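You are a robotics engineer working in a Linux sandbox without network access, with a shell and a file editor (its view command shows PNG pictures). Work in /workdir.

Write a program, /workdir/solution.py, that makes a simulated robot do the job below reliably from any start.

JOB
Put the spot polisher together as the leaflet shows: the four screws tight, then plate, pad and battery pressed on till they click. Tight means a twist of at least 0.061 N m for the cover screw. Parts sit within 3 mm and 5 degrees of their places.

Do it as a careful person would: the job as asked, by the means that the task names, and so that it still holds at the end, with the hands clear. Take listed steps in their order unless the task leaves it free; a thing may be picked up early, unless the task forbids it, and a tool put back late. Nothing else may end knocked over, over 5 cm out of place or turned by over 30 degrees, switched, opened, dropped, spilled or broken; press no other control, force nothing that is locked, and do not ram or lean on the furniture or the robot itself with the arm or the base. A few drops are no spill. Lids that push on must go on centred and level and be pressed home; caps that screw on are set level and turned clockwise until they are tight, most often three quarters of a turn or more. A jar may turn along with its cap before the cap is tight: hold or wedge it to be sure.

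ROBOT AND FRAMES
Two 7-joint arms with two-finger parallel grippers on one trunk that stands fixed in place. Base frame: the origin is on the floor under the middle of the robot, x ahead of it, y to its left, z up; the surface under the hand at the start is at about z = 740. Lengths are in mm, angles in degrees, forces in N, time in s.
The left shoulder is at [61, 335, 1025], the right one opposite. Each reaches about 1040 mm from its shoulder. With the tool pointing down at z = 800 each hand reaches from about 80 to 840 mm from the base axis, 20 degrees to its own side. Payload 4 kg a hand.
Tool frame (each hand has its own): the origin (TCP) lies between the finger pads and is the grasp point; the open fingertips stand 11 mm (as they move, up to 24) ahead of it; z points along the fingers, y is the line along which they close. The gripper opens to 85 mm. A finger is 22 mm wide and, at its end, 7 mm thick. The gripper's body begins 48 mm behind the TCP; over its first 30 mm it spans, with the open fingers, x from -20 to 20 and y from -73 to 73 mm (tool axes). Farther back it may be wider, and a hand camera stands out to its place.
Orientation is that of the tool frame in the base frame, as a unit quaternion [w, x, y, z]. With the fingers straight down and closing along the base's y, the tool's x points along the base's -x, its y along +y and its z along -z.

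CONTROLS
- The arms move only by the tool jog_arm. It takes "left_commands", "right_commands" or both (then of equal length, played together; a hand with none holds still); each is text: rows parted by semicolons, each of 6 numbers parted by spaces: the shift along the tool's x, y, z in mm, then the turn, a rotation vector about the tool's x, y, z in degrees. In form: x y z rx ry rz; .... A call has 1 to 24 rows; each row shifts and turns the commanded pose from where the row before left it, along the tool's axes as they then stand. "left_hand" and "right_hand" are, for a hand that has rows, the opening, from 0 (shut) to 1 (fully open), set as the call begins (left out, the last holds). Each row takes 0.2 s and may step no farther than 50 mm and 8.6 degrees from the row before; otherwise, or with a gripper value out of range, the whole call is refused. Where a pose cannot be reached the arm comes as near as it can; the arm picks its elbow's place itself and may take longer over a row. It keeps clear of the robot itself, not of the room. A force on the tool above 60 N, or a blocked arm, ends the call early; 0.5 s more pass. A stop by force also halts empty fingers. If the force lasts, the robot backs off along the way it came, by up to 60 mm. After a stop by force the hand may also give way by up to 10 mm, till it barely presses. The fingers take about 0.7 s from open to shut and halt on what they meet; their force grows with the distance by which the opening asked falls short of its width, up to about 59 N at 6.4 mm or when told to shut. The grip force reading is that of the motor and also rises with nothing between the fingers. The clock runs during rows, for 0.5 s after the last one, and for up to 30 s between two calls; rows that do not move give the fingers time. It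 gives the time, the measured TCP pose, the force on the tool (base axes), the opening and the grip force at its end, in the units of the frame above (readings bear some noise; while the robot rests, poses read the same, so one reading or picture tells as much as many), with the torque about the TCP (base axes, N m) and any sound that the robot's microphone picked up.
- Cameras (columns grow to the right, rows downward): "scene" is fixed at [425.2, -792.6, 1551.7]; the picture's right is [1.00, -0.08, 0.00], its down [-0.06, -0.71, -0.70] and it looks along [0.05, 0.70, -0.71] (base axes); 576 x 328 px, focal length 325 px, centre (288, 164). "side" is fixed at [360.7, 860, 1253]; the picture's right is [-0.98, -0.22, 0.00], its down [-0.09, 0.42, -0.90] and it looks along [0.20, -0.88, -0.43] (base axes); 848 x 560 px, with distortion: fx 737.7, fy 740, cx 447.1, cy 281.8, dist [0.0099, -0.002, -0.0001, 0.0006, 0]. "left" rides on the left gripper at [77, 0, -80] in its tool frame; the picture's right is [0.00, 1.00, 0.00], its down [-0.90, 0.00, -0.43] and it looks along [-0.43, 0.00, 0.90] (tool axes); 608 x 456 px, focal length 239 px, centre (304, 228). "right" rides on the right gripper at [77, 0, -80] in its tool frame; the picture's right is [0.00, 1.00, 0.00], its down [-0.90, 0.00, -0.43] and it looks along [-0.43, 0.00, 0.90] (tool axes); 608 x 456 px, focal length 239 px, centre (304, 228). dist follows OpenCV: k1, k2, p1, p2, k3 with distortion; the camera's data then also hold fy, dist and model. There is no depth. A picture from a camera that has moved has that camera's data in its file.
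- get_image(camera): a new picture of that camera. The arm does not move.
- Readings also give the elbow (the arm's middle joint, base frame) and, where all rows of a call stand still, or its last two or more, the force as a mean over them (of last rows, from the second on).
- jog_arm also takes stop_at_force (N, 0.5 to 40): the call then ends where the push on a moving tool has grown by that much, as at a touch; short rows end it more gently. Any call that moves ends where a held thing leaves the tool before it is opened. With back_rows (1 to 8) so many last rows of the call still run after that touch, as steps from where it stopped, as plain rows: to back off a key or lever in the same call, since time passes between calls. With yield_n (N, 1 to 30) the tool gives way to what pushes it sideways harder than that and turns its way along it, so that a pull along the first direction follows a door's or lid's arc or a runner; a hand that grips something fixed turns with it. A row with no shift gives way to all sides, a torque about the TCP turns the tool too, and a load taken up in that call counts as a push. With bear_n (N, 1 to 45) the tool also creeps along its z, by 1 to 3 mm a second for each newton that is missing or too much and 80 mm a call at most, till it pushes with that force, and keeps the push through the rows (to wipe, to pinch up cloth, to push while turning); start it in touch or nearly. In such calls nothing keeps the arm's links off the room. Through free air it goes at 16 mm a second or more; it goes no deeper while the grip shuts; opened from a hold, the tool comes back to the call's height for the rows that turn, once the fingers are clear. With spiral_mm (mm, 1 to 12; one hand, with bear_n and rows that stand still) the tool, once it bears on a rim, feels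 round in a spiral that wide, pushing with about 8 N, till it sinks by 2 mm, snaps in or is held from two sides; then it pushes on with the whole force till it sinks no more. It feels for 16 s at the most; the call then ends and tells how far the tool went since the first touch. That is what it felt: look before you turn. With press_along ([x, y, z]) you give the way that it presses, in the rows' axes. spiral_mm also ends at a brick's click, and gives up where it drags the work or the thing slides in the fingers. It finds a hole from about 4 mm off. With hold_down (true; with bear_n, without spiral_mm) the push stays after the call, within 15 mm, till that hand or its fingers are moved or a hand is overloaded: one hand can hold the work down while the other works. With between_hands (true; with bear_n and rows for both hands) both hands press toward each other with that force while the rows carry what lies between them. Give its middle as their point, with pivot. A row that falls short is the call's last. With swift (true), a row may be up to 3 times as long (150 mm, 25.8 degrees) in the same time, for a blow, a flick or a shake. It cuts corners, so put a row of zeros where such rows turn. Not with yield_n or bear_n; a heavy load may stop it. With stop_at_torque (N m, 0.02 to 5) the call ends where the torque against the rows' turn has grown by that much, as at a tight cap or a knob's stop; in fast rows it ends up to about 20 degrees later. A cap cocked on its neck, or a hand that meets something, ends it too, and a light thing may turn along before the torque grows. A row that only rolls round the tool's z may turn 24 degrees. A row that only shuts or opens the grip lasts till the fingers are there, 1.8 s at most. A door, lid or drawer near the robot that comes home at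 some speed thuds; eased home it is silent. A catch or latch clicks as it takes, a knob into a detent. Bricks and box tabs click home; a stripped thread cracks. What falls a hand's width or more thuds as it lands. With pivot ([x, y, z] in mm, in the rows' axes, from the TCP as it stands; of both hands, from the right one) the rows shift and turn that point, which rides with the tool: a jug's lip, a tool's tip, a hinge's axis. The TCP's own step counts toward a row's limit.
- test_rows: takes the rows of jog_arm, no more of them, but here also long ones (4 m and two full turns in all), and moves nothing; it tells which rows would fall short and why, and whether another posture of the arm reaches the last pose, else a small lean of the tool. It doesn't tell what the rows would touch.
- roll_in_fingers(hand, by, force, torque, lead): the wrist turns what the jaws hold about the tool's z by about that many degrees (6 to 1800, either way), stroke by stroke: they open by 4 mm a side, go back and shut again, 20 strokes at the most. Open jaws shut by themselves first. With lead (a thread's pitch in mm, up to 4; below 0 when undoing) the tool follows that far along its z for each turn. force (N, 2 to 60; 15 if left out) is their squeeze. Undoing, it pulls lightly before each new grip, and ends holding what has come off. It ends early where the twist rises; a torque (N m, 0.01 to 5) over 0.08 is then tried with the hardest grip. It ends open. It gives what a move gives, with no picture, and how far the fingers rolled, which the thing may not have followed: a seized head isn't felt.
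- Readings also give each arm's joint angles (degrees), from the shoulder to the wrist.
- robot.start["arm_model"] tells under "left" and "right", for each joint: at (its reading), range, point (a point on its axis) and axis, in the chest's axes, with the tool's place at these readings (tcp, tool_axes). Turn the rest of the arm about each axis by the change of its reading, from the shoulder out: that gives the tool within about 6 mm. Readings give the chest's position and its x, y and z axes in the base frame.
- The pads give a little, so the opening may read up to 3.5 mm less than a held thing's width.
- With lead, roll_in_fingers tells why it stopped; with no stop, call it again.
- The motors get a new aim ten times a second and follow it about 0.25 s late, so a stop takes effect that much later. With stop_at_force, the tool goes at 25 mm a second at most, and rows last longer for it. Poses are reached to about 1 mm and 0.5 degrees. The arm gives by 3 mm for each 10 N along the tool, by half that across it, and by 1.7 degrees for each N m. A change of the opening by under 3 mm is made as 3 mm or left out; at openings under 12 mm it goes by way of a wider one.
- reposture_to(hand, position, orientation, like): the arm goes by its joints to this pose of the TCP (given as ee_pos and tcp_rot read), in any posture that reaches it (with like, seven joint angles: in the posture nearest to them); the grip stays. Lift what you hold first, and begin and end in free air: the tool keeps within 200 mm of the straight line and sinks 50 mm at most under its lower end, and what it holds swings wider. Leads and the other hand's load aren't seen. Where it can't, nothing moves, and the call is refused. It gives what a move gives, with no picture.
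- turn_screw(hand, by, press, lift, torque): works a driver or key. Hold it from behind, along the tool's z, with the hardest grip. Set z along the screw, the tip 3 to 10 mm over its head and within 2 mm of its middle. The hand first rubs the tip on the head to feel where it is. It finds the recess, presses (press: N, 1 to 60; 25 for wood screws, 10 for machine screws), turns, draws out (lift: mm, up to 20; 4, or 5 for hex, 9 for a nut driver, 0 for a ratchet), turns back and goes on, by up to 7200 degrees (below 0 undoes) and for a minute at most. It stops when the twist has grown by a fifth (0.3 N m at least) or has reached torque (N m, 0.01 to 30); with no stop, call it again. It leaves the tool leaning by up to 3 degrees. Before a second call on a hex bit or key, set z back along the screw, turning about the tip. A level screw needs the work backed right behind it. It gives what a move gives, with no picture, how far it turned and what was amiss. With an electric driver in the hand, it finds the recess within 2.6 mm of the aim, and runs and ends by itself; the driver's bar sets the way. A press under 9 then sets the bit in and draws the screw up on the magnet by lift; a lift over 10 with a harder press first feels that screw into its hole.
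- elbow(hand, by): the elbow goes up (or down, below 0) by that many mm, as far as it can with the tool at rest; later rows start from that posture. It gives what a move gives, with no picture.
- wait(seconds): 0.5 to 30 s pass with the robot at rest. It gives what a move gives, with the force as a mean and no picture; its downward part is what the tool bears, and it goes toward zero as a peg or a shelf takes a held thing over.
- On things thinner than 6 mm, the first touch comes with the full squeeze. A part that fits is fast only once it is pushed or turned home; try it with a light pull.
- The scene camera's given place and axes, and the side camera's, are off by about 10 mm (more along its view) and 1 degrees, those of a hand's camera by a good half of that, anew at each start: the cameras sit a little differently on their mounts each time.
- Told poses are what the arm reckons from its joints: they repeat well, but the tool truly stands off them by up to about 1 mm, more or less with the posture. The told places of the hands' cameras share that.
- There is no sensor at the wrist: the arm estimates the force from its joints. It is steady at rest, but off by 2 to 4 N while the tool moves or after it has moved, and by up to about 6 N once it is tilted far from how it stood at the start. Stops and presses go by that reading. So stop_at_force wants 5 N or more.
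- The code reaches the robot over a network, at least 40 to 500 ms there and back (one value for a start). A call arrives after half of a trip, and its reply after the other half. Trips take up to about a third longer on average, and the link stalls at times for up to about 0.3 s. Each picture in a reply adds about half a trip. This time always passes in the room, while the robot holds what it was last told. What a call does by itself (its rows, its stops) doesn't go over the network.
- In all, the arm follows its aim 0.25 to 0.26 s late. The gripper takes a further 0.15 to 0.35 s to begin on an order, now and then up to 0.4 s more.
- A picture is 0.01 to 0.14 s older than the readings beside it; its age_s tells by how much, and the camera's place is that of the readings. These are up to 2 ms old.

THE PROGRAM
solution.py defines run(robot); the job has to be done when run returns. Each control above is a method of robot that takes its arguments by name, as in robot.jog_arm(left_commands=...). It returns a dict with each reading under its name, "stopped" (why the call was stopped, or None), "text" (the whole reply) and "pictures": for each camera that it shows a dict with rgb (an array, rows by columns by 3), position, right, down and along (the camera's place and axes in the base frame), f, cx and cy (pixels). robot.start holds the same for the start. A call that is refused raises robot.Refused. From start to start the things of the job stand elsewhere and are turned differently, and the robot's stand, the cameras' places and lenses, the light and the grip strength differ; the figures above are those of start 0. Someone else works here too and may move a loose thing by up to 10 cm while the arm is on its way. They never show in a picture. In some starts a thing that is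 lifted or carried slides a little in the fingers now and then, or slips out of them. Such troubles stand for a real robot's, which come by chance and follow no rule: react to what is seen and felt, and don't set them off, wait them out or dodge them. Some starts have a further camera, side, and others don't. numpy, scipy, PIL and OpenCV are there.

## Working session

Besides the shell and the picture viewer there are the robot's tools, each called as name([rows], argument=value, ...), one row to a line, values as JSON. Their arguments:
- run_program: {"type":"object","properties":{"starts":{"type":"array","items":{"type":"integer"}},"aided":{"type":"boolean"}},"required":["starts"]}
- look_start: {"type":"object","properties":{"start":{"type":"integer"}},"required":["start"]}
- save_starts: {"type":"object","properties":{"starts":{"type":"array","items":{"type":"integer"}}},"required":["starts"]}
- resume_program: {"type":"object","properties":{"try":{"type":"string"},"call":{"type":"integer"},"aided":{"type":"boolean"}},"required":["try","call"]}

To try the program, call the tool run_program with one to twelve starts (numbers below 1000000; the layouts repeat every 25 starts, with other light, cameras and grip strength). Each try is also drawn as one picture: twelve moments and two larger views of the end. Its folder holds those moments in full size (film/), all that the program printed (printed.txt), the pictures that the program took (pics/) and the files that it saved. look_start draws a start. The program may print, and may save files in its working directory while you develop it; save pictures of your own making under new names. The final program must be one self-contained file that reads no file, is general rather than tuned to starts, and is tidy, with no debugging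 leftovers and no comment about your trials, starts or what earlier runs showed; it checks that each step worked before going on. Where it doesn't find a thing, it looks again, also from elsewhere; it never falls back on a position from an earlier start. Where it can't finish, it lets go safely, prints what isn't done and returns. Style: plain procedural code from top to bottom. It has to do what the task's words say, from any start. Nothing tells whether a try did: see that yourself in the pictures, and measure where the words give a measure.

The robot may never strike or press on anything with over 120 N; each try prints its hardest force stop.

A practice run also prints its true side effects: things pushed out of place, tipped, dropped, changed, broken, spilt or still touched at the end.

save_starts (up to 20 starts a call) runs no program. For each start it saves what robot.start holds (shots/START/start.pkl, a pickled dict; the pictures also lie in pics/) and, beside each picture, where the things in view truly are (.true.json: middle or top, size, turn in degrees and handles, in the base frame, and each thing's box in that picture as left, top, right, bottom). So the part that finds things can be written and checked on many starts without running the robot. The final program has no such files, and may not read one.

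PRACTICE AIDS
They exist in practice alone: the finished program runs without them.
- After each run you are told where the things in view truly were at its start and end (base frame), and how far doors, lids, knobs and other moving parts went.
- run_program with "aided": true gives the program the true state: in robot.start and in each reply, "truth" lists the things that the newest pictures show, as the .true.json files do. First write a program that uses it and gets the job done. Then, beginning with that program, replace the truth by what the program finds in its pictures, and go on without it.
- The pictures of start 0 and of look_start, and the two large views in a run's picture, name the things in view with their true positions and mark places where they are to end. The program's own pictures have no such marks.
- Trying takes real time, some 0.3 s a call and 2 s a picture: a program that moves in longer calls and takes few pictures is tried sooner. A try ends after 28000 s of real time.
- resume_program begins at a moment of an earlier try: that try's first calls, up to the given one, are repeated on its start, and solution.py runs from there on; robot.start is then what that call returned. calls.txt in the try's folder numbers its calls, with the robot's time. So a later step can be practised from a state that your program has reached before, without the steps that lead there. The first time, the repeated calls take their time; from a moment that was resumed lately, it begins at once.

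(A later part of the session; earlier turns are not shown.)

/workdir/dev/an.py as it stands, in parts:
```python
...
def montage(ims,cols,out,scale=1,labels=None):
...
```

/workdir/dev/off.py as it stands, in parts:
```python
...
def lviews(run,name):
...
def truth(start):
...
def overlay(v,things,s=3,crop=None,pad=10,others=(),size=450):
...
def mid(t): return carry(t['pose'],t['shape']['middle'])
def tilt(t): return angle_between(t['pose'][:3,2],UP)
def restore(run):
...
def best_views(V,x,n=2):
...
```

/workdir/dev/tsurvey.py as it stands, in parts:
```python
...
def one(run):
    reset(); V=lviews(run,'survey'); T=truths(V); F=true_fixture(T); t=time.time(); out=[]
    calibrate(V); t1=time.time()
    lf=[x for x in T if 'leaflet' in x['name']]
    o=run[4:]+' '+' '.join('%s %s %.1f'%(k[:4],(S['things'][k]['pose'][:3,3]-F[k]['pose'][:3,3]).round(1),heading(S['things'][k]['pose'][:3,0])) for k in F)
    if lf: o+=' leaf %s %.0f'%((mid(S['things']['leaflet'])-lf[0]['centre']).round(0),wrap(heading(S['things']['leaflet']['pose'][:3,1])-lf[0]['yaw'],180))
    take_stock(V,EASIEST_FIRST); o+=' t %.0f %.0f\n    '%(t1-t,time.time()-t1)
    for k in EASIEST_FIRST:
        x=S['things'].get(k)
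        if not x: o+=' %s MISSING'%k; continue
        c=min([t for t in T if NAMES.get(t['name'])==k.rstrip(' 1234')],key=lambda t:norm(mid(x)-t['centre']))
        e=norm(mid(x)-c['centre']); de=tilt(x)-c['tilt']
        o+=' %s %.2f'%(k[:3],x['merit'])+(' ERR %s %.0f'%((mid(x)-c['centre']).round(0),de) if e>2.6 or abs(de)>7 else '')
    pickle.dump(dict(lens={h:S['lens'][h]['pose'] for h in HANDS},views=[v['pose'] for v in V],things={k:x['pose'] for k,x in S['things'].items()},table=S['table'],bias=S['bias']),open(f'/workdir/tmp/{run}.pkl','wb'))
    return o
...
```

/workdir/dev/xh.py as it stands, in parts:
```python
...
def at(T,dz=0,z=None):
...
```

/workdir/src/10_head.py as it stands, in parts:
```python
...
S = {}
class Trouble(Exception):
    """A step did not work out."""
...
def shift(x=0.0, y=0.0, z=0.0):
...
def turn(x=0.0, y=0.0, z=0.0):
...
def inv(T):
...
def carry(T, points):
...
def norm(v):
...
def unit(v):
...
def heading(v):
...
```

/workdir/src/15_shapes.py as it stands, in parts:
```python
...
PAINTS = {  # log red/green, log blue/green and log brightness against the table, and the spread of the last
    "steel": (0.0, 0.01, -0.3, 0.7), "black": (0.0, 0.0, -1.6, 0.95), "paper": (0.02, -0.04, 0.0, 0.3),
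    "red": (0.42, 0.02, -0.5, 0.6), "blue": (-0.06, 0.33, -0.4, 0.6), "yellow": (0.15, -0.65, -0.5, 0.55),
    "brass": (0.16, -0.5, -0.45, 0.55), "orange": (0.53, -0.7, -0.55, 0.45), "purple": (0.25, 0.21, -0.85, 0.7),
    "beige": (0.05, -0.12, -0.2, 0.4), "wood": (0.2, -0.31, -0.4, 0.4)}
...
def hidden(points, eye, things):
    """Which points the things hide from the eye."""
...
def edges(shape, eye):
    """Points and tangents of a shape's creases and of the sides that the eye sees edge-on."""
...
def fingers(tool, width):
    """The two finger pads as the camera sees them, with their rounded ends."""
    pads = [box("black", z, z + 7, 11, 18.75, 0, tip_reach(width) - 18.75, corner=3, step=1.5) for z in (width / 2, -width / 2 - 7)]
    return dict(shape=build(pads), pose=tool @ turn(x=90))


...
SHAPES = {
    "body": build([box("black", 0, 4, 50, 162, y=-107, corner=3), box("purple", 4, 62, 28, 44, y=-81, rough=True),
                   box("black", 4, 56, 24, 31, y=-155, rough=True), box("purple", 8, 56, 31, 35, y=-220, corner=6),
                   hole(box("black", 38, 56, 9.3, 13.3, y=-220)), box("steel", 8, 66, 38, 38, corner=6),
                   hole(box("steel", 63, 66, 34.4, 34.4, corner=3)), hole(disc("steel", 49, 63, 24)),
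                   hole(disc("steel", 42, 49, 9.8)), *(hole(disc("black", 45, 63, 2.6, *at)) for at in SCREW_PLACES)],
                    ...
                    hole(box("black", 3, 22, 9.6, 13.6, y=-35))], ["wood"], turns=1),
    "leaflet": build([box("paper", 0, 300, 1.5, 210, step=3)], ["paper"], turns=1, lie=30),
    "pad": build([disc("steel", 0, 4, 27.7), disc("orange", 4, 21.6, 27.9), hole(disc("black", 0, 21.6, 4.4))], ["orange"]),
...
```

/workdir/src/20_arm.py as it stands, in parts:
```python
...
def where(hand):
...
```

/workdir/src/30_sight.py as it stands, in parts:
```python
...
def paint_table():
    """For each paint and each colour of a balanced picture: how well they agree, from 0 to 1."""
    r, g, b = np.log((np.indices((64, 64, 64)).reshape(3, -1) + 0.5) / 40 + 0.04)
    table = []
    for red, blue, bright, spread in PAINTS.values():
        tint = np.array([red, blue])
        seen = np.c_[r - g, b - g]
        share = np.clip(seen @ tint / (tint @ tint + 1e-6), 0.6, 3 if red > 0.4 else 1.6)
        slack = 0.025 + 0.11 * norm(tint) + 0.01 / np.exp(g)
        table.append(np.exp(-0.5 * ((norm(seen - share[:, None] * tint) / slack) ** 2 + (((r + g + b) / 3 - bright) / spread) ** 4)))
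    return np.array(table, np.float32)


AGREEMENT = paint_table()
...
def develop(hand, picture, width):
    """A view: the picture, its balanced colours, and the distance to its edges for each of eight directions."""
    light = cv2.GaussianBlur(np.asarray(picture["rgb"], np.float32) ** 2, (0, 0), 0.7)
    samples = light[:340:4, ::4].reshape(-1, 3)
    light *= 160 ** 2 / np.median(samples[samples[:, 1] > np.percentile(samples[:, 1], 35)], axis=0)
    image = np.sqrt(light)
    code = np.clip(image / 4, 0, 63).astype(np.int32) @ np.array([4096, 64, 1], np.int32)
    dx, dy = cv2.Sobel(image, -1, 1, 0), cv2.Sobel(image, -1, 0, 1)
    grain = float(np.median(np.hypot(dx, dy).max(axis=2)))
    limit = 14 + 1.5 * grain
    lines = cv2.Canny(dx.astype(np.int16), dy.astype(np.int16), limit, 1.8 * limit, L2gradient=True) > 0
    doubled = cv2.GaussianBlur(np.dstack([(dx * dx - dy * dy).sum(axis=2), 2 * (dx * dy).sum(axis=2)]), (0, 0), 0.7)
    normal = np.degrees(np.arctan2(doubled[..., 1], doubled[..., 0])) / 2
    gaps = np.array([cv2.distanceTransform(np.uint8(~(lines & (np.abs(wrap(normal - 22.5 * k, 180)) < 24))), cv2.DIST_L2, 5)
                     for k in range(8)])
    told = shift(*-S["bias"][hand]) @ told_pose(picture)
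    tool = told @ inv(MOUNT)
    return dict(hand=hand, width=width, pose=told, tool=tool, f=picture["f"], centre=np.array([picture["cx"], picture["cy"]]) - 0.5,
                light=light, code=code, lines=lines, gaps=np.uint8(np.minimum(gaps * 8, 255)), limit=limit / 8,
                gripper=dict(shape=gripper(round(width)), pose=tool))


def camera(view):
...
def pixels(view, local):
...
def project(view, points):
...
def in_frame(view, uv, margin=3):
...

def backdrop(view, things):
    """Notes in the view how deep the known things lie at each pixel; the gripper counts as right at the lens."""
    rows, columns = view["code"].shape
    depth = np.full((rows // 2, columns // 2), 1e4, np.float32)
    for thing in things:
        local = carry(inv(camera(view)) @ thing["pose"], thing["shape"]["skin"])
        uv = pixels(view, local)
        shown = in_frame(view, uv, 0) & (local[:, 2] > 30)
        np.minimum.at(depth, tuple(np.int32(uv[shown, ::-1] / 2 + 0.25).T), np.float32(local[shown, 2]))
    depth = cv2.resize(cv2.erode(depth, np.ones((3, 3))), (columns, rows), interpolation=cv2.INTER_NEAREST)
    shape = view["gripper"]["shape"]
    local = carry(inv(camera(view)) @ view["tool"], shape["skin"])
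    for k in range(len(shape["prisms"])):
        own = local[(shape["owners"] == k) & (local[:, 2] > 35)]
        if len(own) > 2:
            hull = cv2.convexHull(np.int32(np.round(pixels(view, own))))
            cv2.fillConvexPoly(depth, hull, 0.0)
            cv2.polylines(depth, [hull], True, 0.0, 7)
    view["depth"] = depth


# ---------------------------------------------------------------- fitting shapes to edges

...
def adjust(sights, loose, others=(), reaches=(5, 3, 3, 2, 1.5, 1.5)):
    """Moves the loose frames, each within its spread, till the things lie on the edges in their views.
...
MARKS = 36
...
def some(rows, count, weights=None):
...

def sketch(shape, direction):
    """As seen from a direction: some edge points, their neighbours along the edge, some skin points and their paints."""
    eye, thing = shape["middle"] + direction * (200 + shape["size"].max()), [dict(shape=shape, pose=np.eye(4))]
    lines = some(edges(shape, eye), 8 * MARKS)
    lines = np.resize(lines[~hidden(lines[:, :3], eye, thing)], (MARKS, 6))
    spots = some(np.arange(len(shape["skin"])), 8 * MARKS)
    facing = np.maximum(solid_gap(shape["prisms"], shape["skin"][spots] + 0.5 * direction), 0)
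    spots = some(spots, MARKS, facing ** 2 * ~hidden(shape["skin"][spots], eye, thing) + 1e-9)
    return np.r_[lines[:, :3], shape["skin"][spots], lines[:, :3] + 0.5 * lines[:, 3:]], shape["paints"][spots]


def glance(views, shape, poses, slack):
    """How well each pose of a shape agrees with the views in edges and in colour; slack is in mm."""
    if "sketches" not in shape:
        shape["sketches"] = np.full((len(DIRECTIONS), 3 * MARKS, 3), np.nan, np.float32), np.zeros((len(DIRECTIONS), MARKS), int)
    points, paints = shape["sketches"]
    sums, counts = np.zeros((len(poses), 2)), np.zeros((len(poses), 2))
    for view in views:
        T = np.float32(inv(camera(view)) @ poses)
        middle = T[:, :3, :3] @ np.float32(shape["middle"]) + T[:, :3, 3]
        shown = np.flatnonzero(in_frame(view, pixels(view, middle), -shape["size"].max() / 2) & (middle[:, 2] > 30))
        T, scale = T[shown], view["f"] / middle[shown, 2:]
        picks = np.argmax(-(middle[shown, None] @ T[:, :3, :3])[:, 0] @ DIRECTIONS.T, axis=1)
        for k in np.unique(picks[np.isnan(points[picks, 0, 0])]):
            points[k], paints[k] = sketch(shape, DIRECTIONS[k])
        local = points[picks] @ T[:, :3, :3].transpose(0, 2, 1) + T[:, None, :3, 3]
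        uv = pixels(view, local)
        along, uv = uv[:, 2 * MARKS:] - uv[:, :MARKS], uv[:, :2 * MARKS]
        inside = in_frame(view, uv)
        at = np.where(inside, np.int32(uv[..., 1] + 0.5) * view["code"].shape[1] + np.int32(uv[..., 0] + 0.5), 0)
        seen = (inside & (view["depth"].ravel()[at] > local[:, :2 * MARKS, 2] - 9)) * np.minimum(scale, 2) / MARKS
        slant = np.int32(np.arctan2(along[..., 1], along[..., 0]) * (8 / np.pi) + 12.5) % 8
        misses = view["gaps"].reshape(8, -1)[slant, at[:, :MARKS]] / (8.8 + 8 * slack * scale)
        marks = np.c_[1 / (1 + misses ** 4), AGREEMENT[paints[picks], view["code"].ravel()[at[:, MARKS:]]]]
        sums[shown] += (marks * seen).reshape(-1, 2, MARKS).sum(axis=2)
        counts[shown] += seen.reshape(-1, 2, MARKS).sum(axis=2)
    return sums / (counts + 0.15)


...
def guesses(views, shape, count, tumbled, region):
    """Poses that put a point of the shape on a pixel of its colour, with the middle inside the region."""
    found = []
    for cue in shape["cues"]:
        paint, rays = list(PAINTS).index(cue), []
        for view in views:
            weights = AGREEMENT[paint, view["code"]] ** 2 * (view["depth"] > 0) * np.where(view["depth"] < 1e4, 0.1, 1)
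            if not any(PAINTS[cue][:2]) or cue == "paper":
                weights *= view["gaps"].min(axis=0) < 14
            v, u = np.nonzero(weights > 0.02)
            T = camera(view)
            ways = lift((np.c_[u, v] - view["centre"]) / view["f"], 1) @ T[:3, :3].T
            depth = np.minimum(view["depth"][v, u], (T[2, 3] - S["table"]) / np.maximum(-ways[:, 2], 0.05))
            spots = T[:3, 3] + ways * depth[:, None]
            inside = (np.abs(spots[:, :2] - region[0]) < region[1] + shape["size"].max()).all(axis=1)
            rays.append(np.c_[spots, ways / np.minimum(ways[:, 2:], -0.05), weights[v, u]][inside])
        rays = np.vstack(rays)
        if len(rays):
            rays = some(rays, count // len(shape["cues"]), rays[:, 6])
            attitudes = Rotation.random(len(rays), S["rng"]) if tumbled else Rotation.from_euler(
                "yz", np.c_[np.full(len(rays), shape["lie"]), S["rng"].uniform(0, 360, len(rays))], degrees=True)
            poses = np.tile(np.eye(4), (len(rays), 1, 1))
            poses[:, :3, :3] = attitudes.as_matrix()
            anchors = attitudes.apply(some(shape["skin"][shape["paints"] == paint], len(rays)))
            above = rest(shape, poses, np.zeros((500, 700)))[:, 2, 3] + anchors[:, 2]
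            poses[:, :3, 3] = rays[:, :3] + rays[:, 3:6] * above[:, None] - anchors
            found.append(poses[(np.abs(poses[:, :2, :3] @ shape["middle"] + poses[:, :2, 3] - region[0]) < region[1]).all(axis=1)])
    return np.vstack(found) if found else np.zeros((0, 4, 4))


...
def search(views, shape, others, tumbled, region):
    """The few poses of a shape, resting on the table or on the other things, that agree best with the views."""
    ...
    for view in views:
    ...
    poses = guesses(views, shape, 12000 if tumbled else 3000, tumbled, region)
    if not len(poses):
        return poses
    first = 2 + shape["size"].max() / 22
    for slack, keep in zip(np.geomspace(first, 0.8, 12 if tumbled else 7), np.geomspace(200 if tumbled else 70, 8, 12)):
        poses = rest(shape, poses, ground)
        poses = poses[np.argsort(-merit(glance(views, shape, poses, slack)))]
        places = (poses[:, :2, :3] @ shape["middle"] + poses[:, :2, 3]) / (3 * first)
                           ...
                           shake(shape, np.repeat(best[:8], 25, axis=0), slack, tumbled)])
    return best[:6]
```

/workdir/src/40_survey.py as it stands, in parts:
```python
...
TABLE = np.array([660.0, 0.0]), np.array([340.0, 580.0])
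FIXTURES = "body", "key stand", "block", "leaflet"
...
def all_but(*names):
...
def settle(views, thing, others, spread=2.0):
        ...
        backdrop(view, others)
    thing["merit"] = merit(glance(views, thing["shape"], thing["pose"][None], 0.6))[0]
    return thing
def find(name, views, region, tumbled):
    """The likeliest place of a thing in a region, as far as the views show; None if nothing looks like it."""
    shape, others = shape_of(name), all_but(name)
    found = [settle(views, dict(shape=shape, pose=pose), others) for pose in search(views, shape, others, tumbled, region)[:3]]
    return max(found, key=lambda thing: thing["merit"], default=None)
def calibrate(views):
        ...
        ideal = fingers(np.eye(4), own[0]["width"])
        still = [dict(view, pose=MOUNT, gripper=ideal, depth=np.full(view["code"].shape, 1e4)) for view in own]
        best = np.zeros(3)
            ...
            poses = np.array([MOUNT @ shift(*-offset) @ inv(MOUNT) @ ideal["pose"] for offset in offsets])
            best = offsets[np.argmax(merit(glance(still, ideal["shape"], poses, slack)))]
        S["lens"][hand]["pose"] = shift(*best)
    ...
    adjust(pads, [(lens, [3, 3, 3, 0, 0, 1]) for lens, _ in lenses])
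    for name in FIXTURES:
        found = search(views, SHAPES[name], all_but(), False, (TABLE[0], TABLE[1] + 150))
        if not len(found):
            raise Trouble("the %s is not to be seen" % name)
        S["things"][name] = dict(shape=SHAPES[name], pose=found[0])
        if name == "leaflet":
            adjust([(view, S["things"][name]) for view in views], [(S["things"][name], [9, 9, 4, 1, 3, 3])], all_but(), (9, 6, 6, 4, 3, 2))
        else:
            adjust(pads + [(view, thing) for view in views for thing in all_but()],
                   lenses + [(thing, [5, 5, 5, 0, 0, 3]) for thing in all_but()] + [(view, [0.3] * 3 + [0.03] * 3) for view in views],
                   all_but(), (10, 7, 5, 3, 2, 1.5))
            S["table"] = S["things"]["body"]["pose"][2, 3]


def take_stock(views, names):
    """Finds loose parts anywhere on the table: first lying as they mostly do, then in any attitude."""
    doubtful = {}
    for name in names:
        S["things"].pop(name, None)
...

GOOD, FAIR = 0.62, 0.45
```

View /workdir/tmp/a.png

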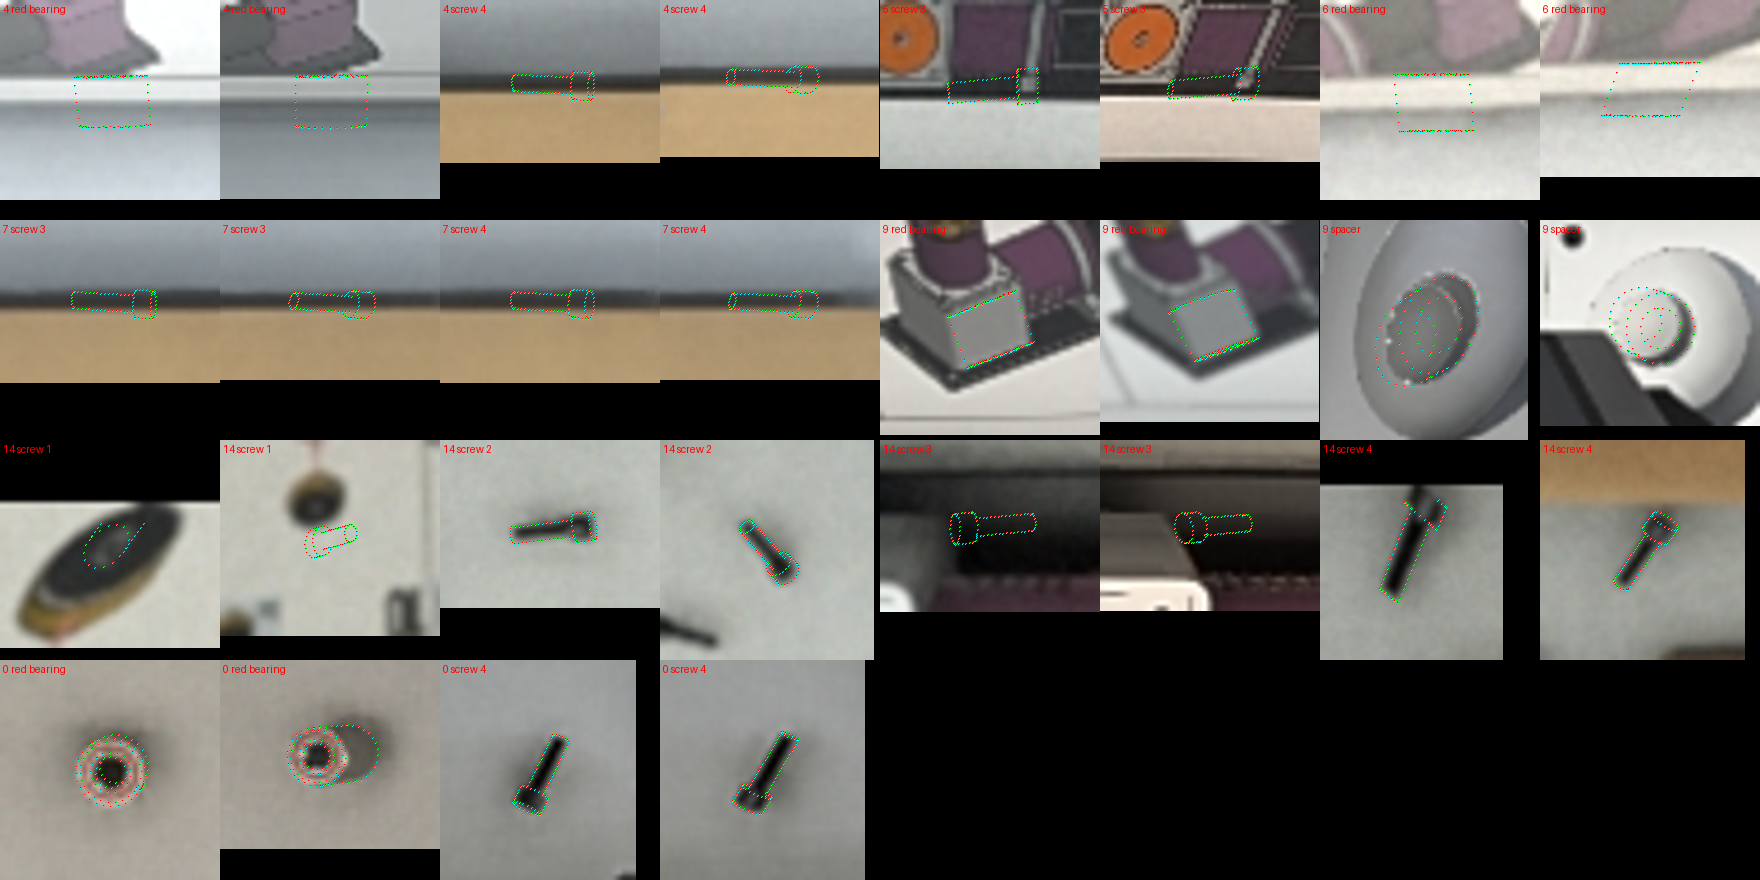

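```bash
cd /workdir && python3 - <<'E'
s=open('src/30_sight.py').read()
s=s.replace('''        share = np.clip(seen @ tint / (tint @ tint + 1e-6), 0.6, 3 if red > 0.4 else 1.6)
        slack = 0.025 + 0.11 * norm(tint) + 0.01 / np.exp(g)
''','''        share = np.clip(seen @ tint / (tint @ tint + 1e-6), *((0.35, 3) if name in ("red", "blue") else (0.6, 1.6)))
        slack = 0.022 + 0.11 * share * norm(tint) + 0.01 / np.exp(g)
''').replace('for red, blue, bright, spread in PAINTS.values():','for name, (red, blue, bright, spread) in PAINTS.items():')
a=s.index('def backdrop('); b=s.index('# ---------------------------------------------------------------- fitting')
s=s[:a]+'''def imprint(view, thing):
    """A thing's depth and its edges in a view, at half the picture's size."""
    key = id(thing["shape"]), thing["pose"].tobytes(), camera(view).tobytes()
    if key not in view["imprints"]:
        shape, T = thing["shape"], inv(camera(view)) @ thing["pose"]
        view["imprints"][key] = []
        for points in shape["skin"], shape["skin"] if shape.get("printed") else edges(shape, inv(T)[:3, 3])[:, :3]:
            local = carry(T, points)
            uv = pixels(view, local)
            shown = in_frame(view, uv, 0) & (local[:, 2] > 30)
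            view["imprints"][key].append((tuple(np.int16(uv[shown, ::-1] / 2 + 0.25).T), np.float32(local[shown, 2])))
    return view["imprints"][key]


def backdrop(view, things):
    """Notes in the view how deep the known things lie at each pixel, and which edges they account for."""
    rows, columns = view["code"].shape
    depth, fresh = np.full((rows // 2, columns // 2), 1e4, np.float32), np.ones((rows // 2, columns // 2), np.float32)
    for thing in things:
        skin, lines = imprint(view, thing)
        np.minimum.at(depth, *skin)
        fresh[lines[0]] = 0.3
    view["depth"], view["fresh"] = (cv2.resize(cv2.erode(image, np.ones((3, 3))), (columns, rows), interpolation=cv2.INTER_NEAREST)
                                    for image in (depth, fresh))
    shape = view["gripper"]["shape"]
    local = carry(inv(camera(view)) @ view["tool"], shape["skin"])
    for k in range(len(shape["prisms"])):
        own = local[(shape["owners"] == k) & (local[:, 2] > 35)]
        if len(own) > 2:
            hull = cv2.convexHull(np.int32(np.round(pixels(view, own))))
            cv2.fillConvexPoly(view["depth"], hull, 0.0)
            cv2.polylines(view["depth"], [hull], True, 0.0, 7)


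'''+s[b:]
s=s.replace('light=light, code','imprints={}, light=light, code')
s=s.replace('''    lines = np.resize(lines[~hidden(lines[:, :3], eye, thing)], (MARKS, 6))
''','''    lines = lines[~hidden(lines[:, :3], eye, thing)]
    flat, ways = np.cross(lines[:, :3], direction), unit(np.cross(lines[:, 3:], direction))
    crowd = (norm(flat[:, None] - flat) < 1 + shape["size"].max() / 40).sum(axis=1) * np.sqrt(((ways @ ways.T) ** 8).sum(axis=1) + 1)
    lines = evenly(lines, 1 / crowd)
''').replace('''    spots = some(spots, MARKS, facing ** 2 * ~hidden(shape["skin"][spots], eye, thing) + 1e-9)
''','''    spots = evenly(spots, facing ** 2 * ~hidden(shape["skin"][spots], eye, thing) + 1e-9)
''').replace('''def sketch(''','''def evenly(rows, weights):
    return rows[np.searchsorted(np.cumsum(weights), (np.arange(MARKS) + 0.5) / MARKS * weights.sum())]


def sketch(''')
s=s.replace('marks = np.c_[1 / (1 + misses ** 4),','marks = np.c_[view["fresh"].ravel()[at[:, :MARKS]] / (1 + misses ** 4),')
s=s.replace('''            weights = AGREEMENT[paint, view["code"]] ** 2 * (view["depth"] > 0) * np.where(view["depth"] < 1e4, 0.1, 1)
''','''            weights = AGREEMENT[paint, view["code"]] ** 2 * (view["depth"] > 0) * np.where(view["depth"] < 1e4, 0.3, 1)
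            weights *= view["fresh"] ** 3
''')
s=s.replace('return sums / (counts + 0.15)','return sums / (counts + 0.1)')
open('src/30_sight.py','w').write(s)
s=open('src/15_shapes.py').read()
s=s.replace('turns=1, lie=30)','turns=1, lie=30, printed=True)').replace('for z in (width / 2, -width / 2 - 7)]','for z in (half, -half - 7)]').replace('''    pads = [box''','''    half = width / 2 + 0.25
    pads = [box''')
open('src/15_shapes.py','w').write(s)
s=open('src/40_survey.py').read()
s=s.replace('depth=np.full(view["code"].shape, 1e4)) for view in own]','depth=np.full(view["code"].shape, 1e4), fresh=np.ones(view["code"].shape))\n                 for view in own]')
s=s.replace('GOOD, FAIR = 0.62, 0.45','GOOD, FAIR = 0.55, 0.4')
open('src/40_survey.py','w').write(s)
E
python3 tmp/t5.py; time python3 dev/tsurvey.py
```

```text
[-0.39 -0.16 -0.02] [-0.48 -0.13 -0.11] [0.9  0.53 0.41]
start0 body [-0.1  0.   0.2] -0.0 key  [-0.6 -0.2  0.6] -0.1 bloc [-0.5 -0.1  0.7] -0.0 leaf [-20.  -1.   3.] 0 t 5 18
     pad 0.89 shr 0.87 bat 0.76 pla 0.79 cou 0.81 cov 0.79 blu 0.77 red 0.72 ERR [ -62. -137.   -1.] 0 spi 0.73 spa 0.54 ERR [ 62. 137.   1.] 0 scr 0.65 scr 0.60 scr 0.55 scr 0.60
start1 body [ 0.2 -0.5 -0.2] 0.0 key  [-0.2 -0.7 -0.1] -0.1 bloc [-0.  -0.7 -0.3] -0.0 leaf [-14. -10.  -2.] 0 t 5 16
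     pad 0.90 shr 0.90 bat 0.81 pla 0.88 cou 0.79 cov 0.81 blu 0.83 red 0.69 spi 0.73 spa 0.89 scr 0.74 scr 0.72 scr 0.71 scr 0.68
start4 body [ 0.7 -1.3  0.2] -0.1 key  [-0.5 -1.5  0.9] -0.2 bloc [-0.2 -1.8  1. ] -0.2 leaf [-20.  -1.   3.] -0 t 4 16
     pad 0.90 shr 0.86 bat 0.76 pla 0.67 cou 0.73 cov 0.86 blu 0.78 red 0.61 spi 0.63 spa 0.88 scr 0.71 scr 0.66 scr 0.66 ERR [-28.  87.   2.] 7 scr 0.62 ERR [-28.  -1.   2.] -0
start5 body [ 0.1 -0.4  0.6] 0.1 key  [-0.1 -0.2  1.2] -0.1 bloc [-0.  -0.1  1.2] 0.0 leaf [-20.   0.   3.] 0 t 4 17
     pad 0.89 shr 0.87 bat 0.78 ERR [-0. -0.  4.] 1 pla 0.64 cou 0.82 cov 0.81 blu 0.78 red 0.71 ERR [ 249. -411.    0.] 0 spi 0.69 spa 0.58 ERR [-249.  412.    1.] 0 scr 0.64 scr 0.64 scr 0.62 scr 0.45 ERR [38. 22. -9.] 84
start6 body [-0.7 -0.5 -0.4] -0.3 key  [-2.3 -0.6 -0.3] -0.2 bloc [-2.1 -0.7 -0.1] -0.2 leaf [-23.  -2.   3.] 0 t 5 17
     pad 0.89 shr 0.85 bat 0.73 pla 0.81 cou 0.84 cov 0.79 blu 0.85 red 0.71 ERR [ 348. -325.   -1.] 0 spi 0.81 spa 0.61 ERR [-349.  323.    1.] 14 scr 0.69 scr 0.68 ERR [-3. -1.  0.] 2 scr 0.67 scr 0.67
start7 body [-0.2 -0.5 -0.1] -0.0 key  [-0.9 -0.6  0.3] -0.1 bloc [-0.8 -0.8 -0. ] 0.0 leaf [  -5. -140.   -7.] 43 t 5 18
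     pad 0.86 shr 0.89 bat 0.69 plate MISSING cou 0.78 cov 0.77 blu 0.79 red 0.72 spi 0.60 ERR [106. -92. 252.] 11 spa 0.87 scr 0.71 scr 0.65 ERR [-19.  98.   2.] 1 scr 0.57 scr 0.61 ERR [-19. 131.   1.] 1
start9 body [ 1.  -0.4 -0.1] 0.0 key  [ 0.6 -0.9  0.2] 0.0 bloc [ 1.  -1.   0.3] -0.1 leaf [-20.  -2.   6.] -0 t 5 17
     pad 0.89 shr 0.87 bat 0.59 ERR [ 3. -1.  2.] -6 pla 0.80 cou 0.76 cov 0.80 blu 0.78 red 0.71 ERR [-134. -251.   -1.] 0 spi 0.74 spa 0.55 ERR [136. 252.   1.] 0 scr 0.67 scr 0.60 scr 0.58 scr 0.60 ERR [  69. -245.    2.] -15
start14 body [ 1.  -0.1 -0.6] -0.0 key  [ 0.2 -0.2 -0.3] -0.2 bloc [ 0.2 -0.3  0.1] -0.2 leaf [-18.  -4.   2.] 0 t 5 26
     pad 0.90 shr 0.85 bat 0.70 pla 0.74 cou 0.82 cov 0.81 blu 0.73 red 0.74 ERR [-54. -68.  -1.] 0 spi 0.71 spa 0.55 ERR [56. 67.  3.] 19 scr 0.60 scr 0.57 scr 0.54 ERR [340. 207.   7.] 50 scr 0.53
start17 body [ 0.1  0.1 -0.3] -0.0 key  [ 0.   0.  -0.6] 0.0 bloc [ 0.2 -0.  -0.7] 0.0 leaf [-20.   0.   2.] -0 t 5 18
     pad 0.89 shr 0.86 bat 0.78 pla 0.86 cou 0.82 cov 0.81 blu 0.81 red 0.70 spi 0.77 spa 0.87 scr 0.73 scr 0.67 scr 0.66 scr 0.59 ERR [ 312. -207.   -1.] -0
start18 body [ 0.9 -0.4 -0.6] 0.2 key  [ 1.9 -0.9 -0.6] 0.1 bloc [ 2.1 -0.5 -0.4] 0.1 leaf [-20.   3.   3.] 0 t 5 19
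     pad 0.88 shr 0.87 bat 0.61 ERR [ 2. -2. -2.] -1 pla 0.81 cou 0.74 cov 0.70 blu 0.70 red 0.76 ERR [-133.  115.   -1.] 0 spi 0.79 spa 0.48 ERR [ 132. -117.    2.] 17 scr 0.69 scr 0.64 scr 0.63 scr 0.55
start20 body [ 0.6 -0.2 -0.6] -0.0 key  [-0.3 -0.2 -0.4] -0.3 bloc [-0.2 -0.5 -0.4] -0.1 leaf [-15.  -1.  -1.] -1 t 5 14
     pad 0.88 shr 0.84 bat 0.74 pla 0.79 cou 0.77 cov 0.78 blu 0.67 red 0.68 spi 0.80 spa 0.79 scr 0.68 scr 0.68 scr 0.67 scr 0.65
start22 body [ 0.8 -0.4  0.2] -0.0 key  [ 0.3 -1.   0.6] -0.2 bloc [ 0.6 -1.1  0.8] -0.1 leaf [-19.   1.   3.] -0 t 5 19
     pad 0.89 shr 0.89 bat 0.80 pla 0.79 cou 0.83 cov 0.78 blu 0.80 red 0.70 ERR [  46. -335.   -1.] 0 spi 0.78 spa 0.44 ERR [-45. 335.   2.] 7 scr 0.63 scr 0.60 scr 0.57 scr 0.46 ERR [-130. -104.    4.] 1
real	2m34.022s
user	4m27.742s
sys	0m4.197s
```

```bash
cd /workdir && python3 - <<'E'
s=open('src/30_sight.py').read()
s=s.replace('''        marks = np.c_[view["fresh"].ravel()[at[:, :MARKS]] / (1 + misses ** 4), AGREEMENT[paints[picks], view["code"].ravel()[at[:, MARKS:]]]]
''','''        if shape.get("printed"):
            colours = view["gaps"].reshape(8, -1)[:, at[:, MARKS:]].min(axis=0) < 50
        else:
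            colours = AGREEMENT[paints[picks], view["code"].ravel()[at[:, MARKS:]]]
            seen[:, MARKS:] *= np.where(paints[picks] > 1, 6, 1)
        marks = np.c_[view["fresh"].ravel()[at[:, :MARKS]] / (1 + misses ** 4), colours]
''')
s=s.replace('''    return sums / (counts + 0.1)


def merit(marks):
    return marks[..., 0] * (0.4 + 0.6 * np.minimum(marks[..., 1] / 0.6, 1))
''','''    lines, colours = (sums / (counts + 0.1)).T
    return lines * (0.25 + 0.75 * np.minimum(colours / 0.55, 1))


def merit(views, shape, pose):
    """The agreement of one pose, marked down where poses beside it agree as well."""
    aside = [shift(*(0.45 * shape["size"].max() * turn(z=angle)[:3, 0])) @ pose for angle in heading(pose[:3, 2]) + np.arange(0, 360, 45)]
    own, *others = glance(views, shape, np.array([pose, *aside]), 0.7)
    return min(own, 2.5 * (own - max(others)))
''')
s=s.replace('np.argsort(-merit(glance(views, shape, poses, slack)))','np.argsort(-glance(views, shape, poses, slack))').replace('return best[:6]','return sorted(best, key=lambda pose: -merit(views, shape, pose))[:3]').replace('np.geomspace(200 if tumbled else 70, 8, 12)','np.geomspace(200 if tumbled else 70, 14, 12)')
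s=s.replace('''    if not len(poses):
        return poses
''','''    if not len(poses):
        return []
''')
s=s.replace('''    for slack, keep in zip(np.geomspace(first, 0.8, 12 if tumbled else 7), np.geomspace(200 if tumbled else 70, 14, 12)):''','''    for slack, keep in np.geomspace((first, 200 if tumbled else 70), (0.8, 14), 12 if tumbled else 7):''')
open('src/30_sight.py','w').write(s)
s=open('src/15_shapes.py').read()
s=s.replace('corner=3, step=1.5)','corner=3.4, step=1.5)')
open('src/15_shapes.py','w').write(s)
s=open('src/40_survey.py').read()
s=s.replace('merit(glance(views, thing["shape"], thing["pose"][None], 0.6))[0]','merit(views, thing["shape"], thing["pose"])').replace('merit(glance(still, ideal["shape"], poses, slack))','glance(still, ideal["shape"], poses, slack)').replace('tumbled, region)[:3]]','tumbled, region)]')
a=s.index('    for name in FIXTURES:'); b=s.index('def take_stock')
s=s[:a]+'''    for name in FIXTURES:
        found = [dict(shape=SHAPES[name], pose=pose) for _ in range(2)
                 for pose in search(views, SHAPES[name], all_but(), False, (TABLE[0], TABLE[1] + 150))]
        for thing in found:
            adjust([(view, thing) for view in views], [(thing, [9, 9, 3, 0.5, 0.5, 3])], all_but(), (9, 6, 4, 3, 2, 2))
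            thing["merit"] = glance(views, thing["shape"], thing["pose"][None], 2)[0]
        if not found:
            raise Trouble("the %s is not to be seen" % name)
        S["things"][name] = max(found, key=lambda thing: thing["merit"])
        if name != "leaflet":
            S["things"][name]["pose"] = shift(*S["things"][name]["pose"][:3, 3]) @ turn(z=heading(S["things"][name]["pose"][:3, 0]))
            adjust(pads + [(view, thing) for view in views for thing in all_but()],
                   lenses + [(thing, [5, 5, 5, 0, 0, 3]) for thing in all_but()] + [(view, [0.3] * 3 + [0.03] * 3) for view in views],
                   all_but(), (7, 5, 3, 2, 1.5, 1.5))
            S["table"] = S["things"]["body"]["pose"][2, 3]


'''+s[b:]
open('src/40_survey.py','w').write(s)
s=open('dev/tsurvey.py').read()
s=s.replace("""' '.join('%s %s %.1f'%(k[:4],(S['things'][k]['pose'][:3,3]-F[k]['pose'][:3,3]).round(1),heading(S['things'][k]['pose'][:3,0])) for k in F)""","""' '.join('%s %.2f'%((S['things'][k]['pose'][:3,3]-F[k]['pose'][:3,3]).round(0 if k!='body' else 1),S['things'][k]['merit']) for k in F)""").replace("' leaf %s %.0f'%(","' leaf %.2f %s %.0f'%(S['things']['leaflet']['merit'],").replace("e>2.6","e>3.3")
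open('dev/tsurvey.py','w').write(s)
E
time python3 dev/tsurvey.py
```

```text
start0 [-0.2  0.   0.4] 0.91 [-1. -0.  1.] 0.89 [-0. -0.  1.] 0.94 leaf 0.94 [-20.  -1.   3.] 0 t 13 23
     pad 0.89 shr 0.91 bat 0.83 pla 0.87 cou 0.78 cov 0.79 blu 0.86 red 0.84 spi 0.79 spa 0.87 scr 0.72 scr 0.64 scr 0.57 scr 0.63
start1 [ 0.2 -0.5 -0.1] 0.89 [-0. -1. -0.] 0.88 [-0. -1. -0.] 0.96 leaf 0.96 [-20.  -0.   2.] -0 t 13 22
     pad 0.91 shr 0.90 bat 0.80 pla 0.88 cou 0.84 cov 0.84 blu 0.87 red 0.86 spi 0.74 spa 0.88 scr 0.74 scr 0.72 scr 0.70 scr 0.65
start4 [ 0.7 -1.3  0.4] 0.90 [-1. -2.  1.] 0.85 [-0. -2.  1.] 0.88 leaf 0.95 [-20.  -1.   3.] -0 t 11 20
     pad 0.92 shr 0.87 bat 0.79 pla 0.74 cou 0.76 cov 0.84 blu 0.81 red 0.69 spi 0.66 spa 0.88 scr 0.71 scr 0.69 scr 0.63 scr 0.58
start5 [ 0.1 -0.4  0.7] 0.81 [-0. -0.  1.] 0.83 [-0. -0.  1.] 0.93 leaf 0.93 [-20.  -0.   3.] -0 t 11 23
     pad 0.89 shr 0.90 bat 0.78 ERR [-0. -0.  4.] 1 pla 0.73 cou 0.88 cov 0.84 blu 0.87 red 0.83 spi 0.64 spa 0.89 scr 0.71 scr 0.68 scr 0.60 scr 0.41 ERR [201.  41.   9.] -11
start6 [-0.7 -0.6 -0. ] 0.81 [-2. -1.  0.] 0.94 [-2. -1.  0.] 0.95 leaf 0.91 [-22.  -2.   2.] 0 t 11 16
     pad 0.90 shr 0.88 bat 0.76 pla 0.86 cou 0.82 cov 0.75 blu 0.86 red 0.68 spi 0.79 spa 0.86 scr 0.68 scr 0.65 scr 0.65 scr 0.64
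start7 [-0.2 -0.5  0. ] 0.84 [-1. -1.  0.] 0.91 [-1. -1.  0.] 0.93 leaf 0.93 [-20.  -1.   2.] 0 t 11 22
     pad 0.87 shr 0.90 bat 0.74 pla 0.84 cou 0.77 cov 0.81 blu 0.86 red 0.86 spi 0.66 spa 0.86 scr 0.70 scr 0.61 scr 0.63 scr 0.54
start9 [ 1.  -0.4  0. ] 0.82 [ 1. -1.  0.] 0.93 [ 1. -1.  0.] 0.94 leaf 0.93 [-19.   0.   3.] 0 t 11 20
     pad 0.91 shr 0.86 bat 0.61 ERR [ 4. -2.  1.] -6 pla 0.84 cou 0.76 cov 0.78 blu 0.86 red 0.74 spi 0.75 spa 0.85 scr 0.65 scr 0.51 ERR [-1. -4.  2.] -3 scr 0.66 scr 0.52 ERR [ 2. -2.  2.] 7
start14 [ 1.   0.  -0.2] 0.89 [ 0. -0.  0.] 0.91 [ 0. -0.  1.] 0.93 leaf 0.86 [-14. -11.   0.] 0 t 11 21
     pad 0.91 shr 0.87 bat 0.71 pla 0.83 cou 0.84 cov 0.82 blu 0.84 red 0.79 spi 0.75 spa 0.84 scr 0.57 scr 0.56 ERR [ 4. -2.  1.] 1 scr 0.53 scr 0.56
start17 [ 0.1  0.1 -0.2] 0.89 [-0.  0. -0.] 0.95 [ 0. -0. -1.] 0.95 leaf 0.92 [-21.   0.   2.] -0 t 11 17
     pad 0.91 shr 0.85 bat 0.80 pla 0.90 cou 0.86 cov 0.80 blu 0.85 red 0.86 spi 0.81 spa 0.89 scr 0.73 scr 0.71 scr 0.70 scr 0.68
start18 [ 0.9 -0.4 -0.5] 0.80 [ 2. -1. -0.] 0.91 [ 2. -1. -0.] 0.87 leaf 0.92 [-19.   3.   3.] 0 t 11 17
     pad 0.86 shr 0.89 bat 0.61 pla 0.87 cou 0.79 cov 0.73 blu 0.80 red 0.82 spi 0.80 spa 0.88 scr 0.72 scr 0.70 scr 0.68 scr 0.60
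start20 [ 0.5 -0.3 -0.4] 0.84 [-0. -0. -0.] 0.92 [-0. -1. -0.] 0.95 leaf 0.89 [-19.  -0.   2.] -0 t 11 14
     pad 0.88 shr 0.82 bat 0.78 pla 0.87 cou 0.81 cov 0.81 blu 0.77 red 0.76 spi 0.82 spa 0.81 scr 0.73 scr 0.71 scr 0.68 scr 0.62
start22 [ 0.9 -0.4  0.2] 0.89 [ 0. -1.  1.] 0.92 [ 1. -1.  1.] 0.94 leaf 0.93 [-19.   1.   3.] -0 t 11 17
     pad 0.90 shr 0.90 bat 0.77 pla 0.87 cou 0.78 cov 0.79 blu 0.88 red 0.87 spi 0.77 spa 0.86 scr 0.66 scr 0.65 scr 0.64 screw 4 MISSING
real	3m19.269s
user	5m53.464s
sys	0m4.992s
```

```bash
cd /workdir && cat > tmp/t6.py <<'E'
exec(open('/workdir/dev/off.py').read())
ims=[];lab=[]
for run in (5,9,18,1,14):
    V=restore('008_start%d'%run); x=S['things']['battery']
    if run!=5:
        V=lviews('008_start%d'%run,'close')
        for v in V: backdrop(v,all_but('battery'))
        x=find('battery',V,(mid(x)[:2],np.array([20,20])),True)
    c=[t for t in truth(run) if 'batt' in t['name']][0]; print(run,mid(x)-c['centre'],tilt(x),c['tilt'],c['size'],c['foot_top_z'],x.get('merit'))
    for v in best_views(V,x,2): ims.append(overlay(v,[x],6,pad=8,size=340)); lab.append('%d'%(run))
montage(ims,5,'tmp/a.png',1,lab)
E
python3 tmp/t6.py
```

```text
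5 [-0.16 -0.22  3.72] 0.8958127352883793 0 [68.0, 52.0, 59.0] [740.0, 799.0] None
9 [ 4.83 -5.75  1.69] 10.991042656077116 7 [68.0, 52.0, 59.0] [737.0, 805.0] 0.7616640883616955
18 [ 0.18 -3.19  3.22] 31.097842052715873 35 [68.0, 52.0, 59.0] [729.0, 810.0] 0.7312193928277605
1 [ 1.08 -0.36 -0.12] 38.83575456545573 37 [68.0, 52.0, 59.0] [726.0, 814.0] 0.8189310417876597
14 [ 0.18  0.21 -1.25] 39.576838777116876 37 [68.0, 52.0, 59.0] [726.0, 814.0] 0.8074902465083162
```

View /workdir/tmp/a.png

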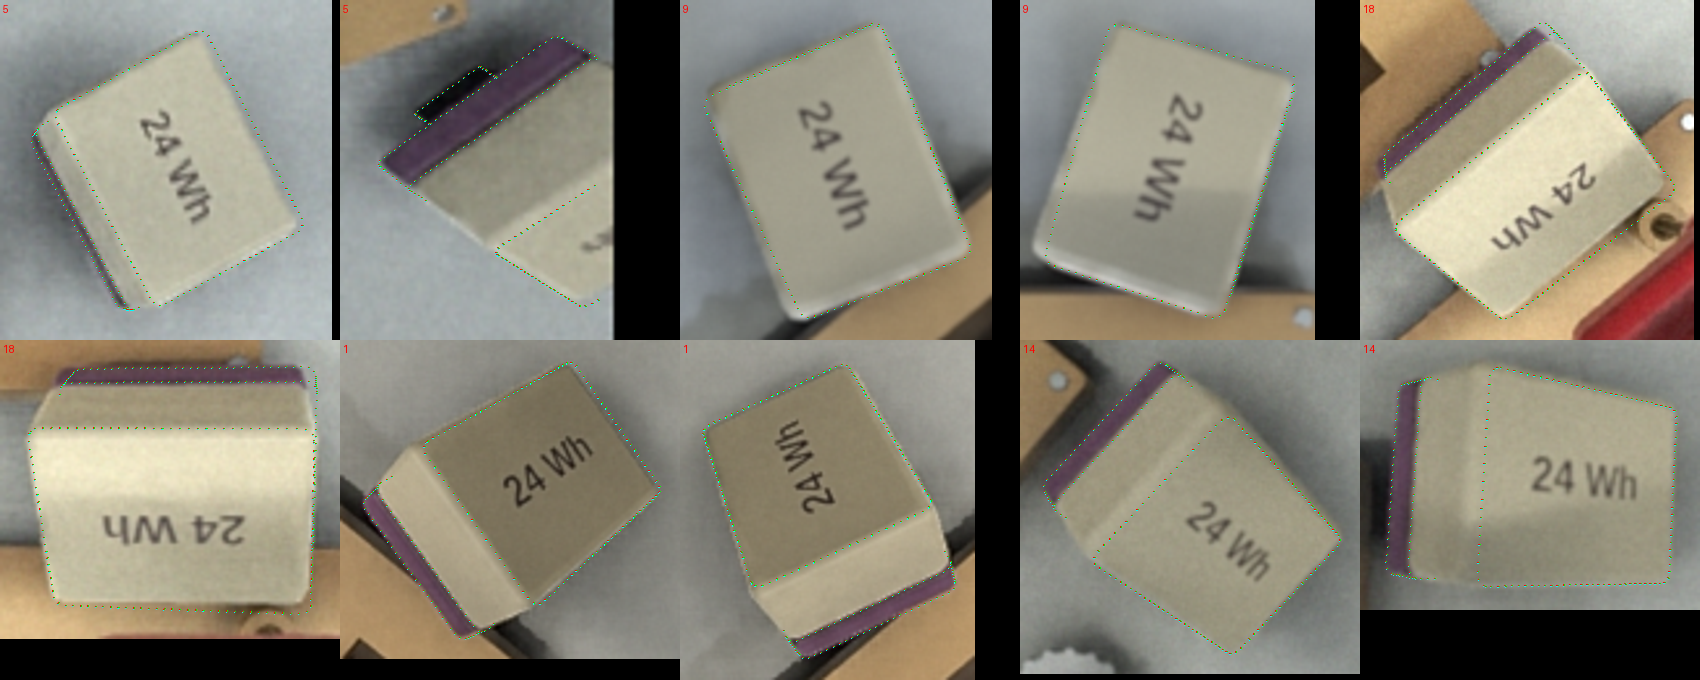

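```bash
cd /workdir && cat > tmp/t6.py <<'E'
exec(open('/workdir/dev/off.py').read())
ims=[];lab=[]; C=[]
for run in (0,4,5,6,7,17,20,22):
    V=restore('008_start%d'%run)
    c=[t for t in truth(run) if 'batt' in t['name']][0]; P=shift(*c['centre'][:2],740)@turn(z=c['yaw']+90)
    for v in V:
        for k,(h,w) in enumerate(((26,34),(34,26),(26,34),(34,26))):
            Q=P@turn(z=90*k); e=carry(inv(Q),camera(v)[:3,3]); m=carry(Q,[h,0,30])
            if in_frame(v,project(v,m),25) and not hidden(carry(Q,[[h+1,0,25]]),camera(v)[:3,3],[v['gripper']]+all_but('battery'))[0]:
                ys,zs=np.meshgrid(np.arange(-42,42,.25),np.arange(68,-2,-.25))
                uv=np.float32(project(v,carry(Q,np.stack([ys*0+h,ys,zs],-1))))
                im=cv2.remap(v['rgb'],uv,None,cv2.INTER_CUBIC)
                for z in range(0,70,10): im[(68-z)*4,::6]=(0,255,0)
                for y in (-w,w): im[::6,(y+42)*4]=(255,0,0)
                C.append(((e[0]-h)/norm(e-[h,0,30])**2,im,'%d %d'%(run,k)))
C.sort(key=lambda c:-c[0])
montage([c[1] for c in C[:10]],5,'tmp/a.png',1,[c[2] for c in C[:10]])
E
python3 tmp/t6.py && echo ok
```

```text
ok
```

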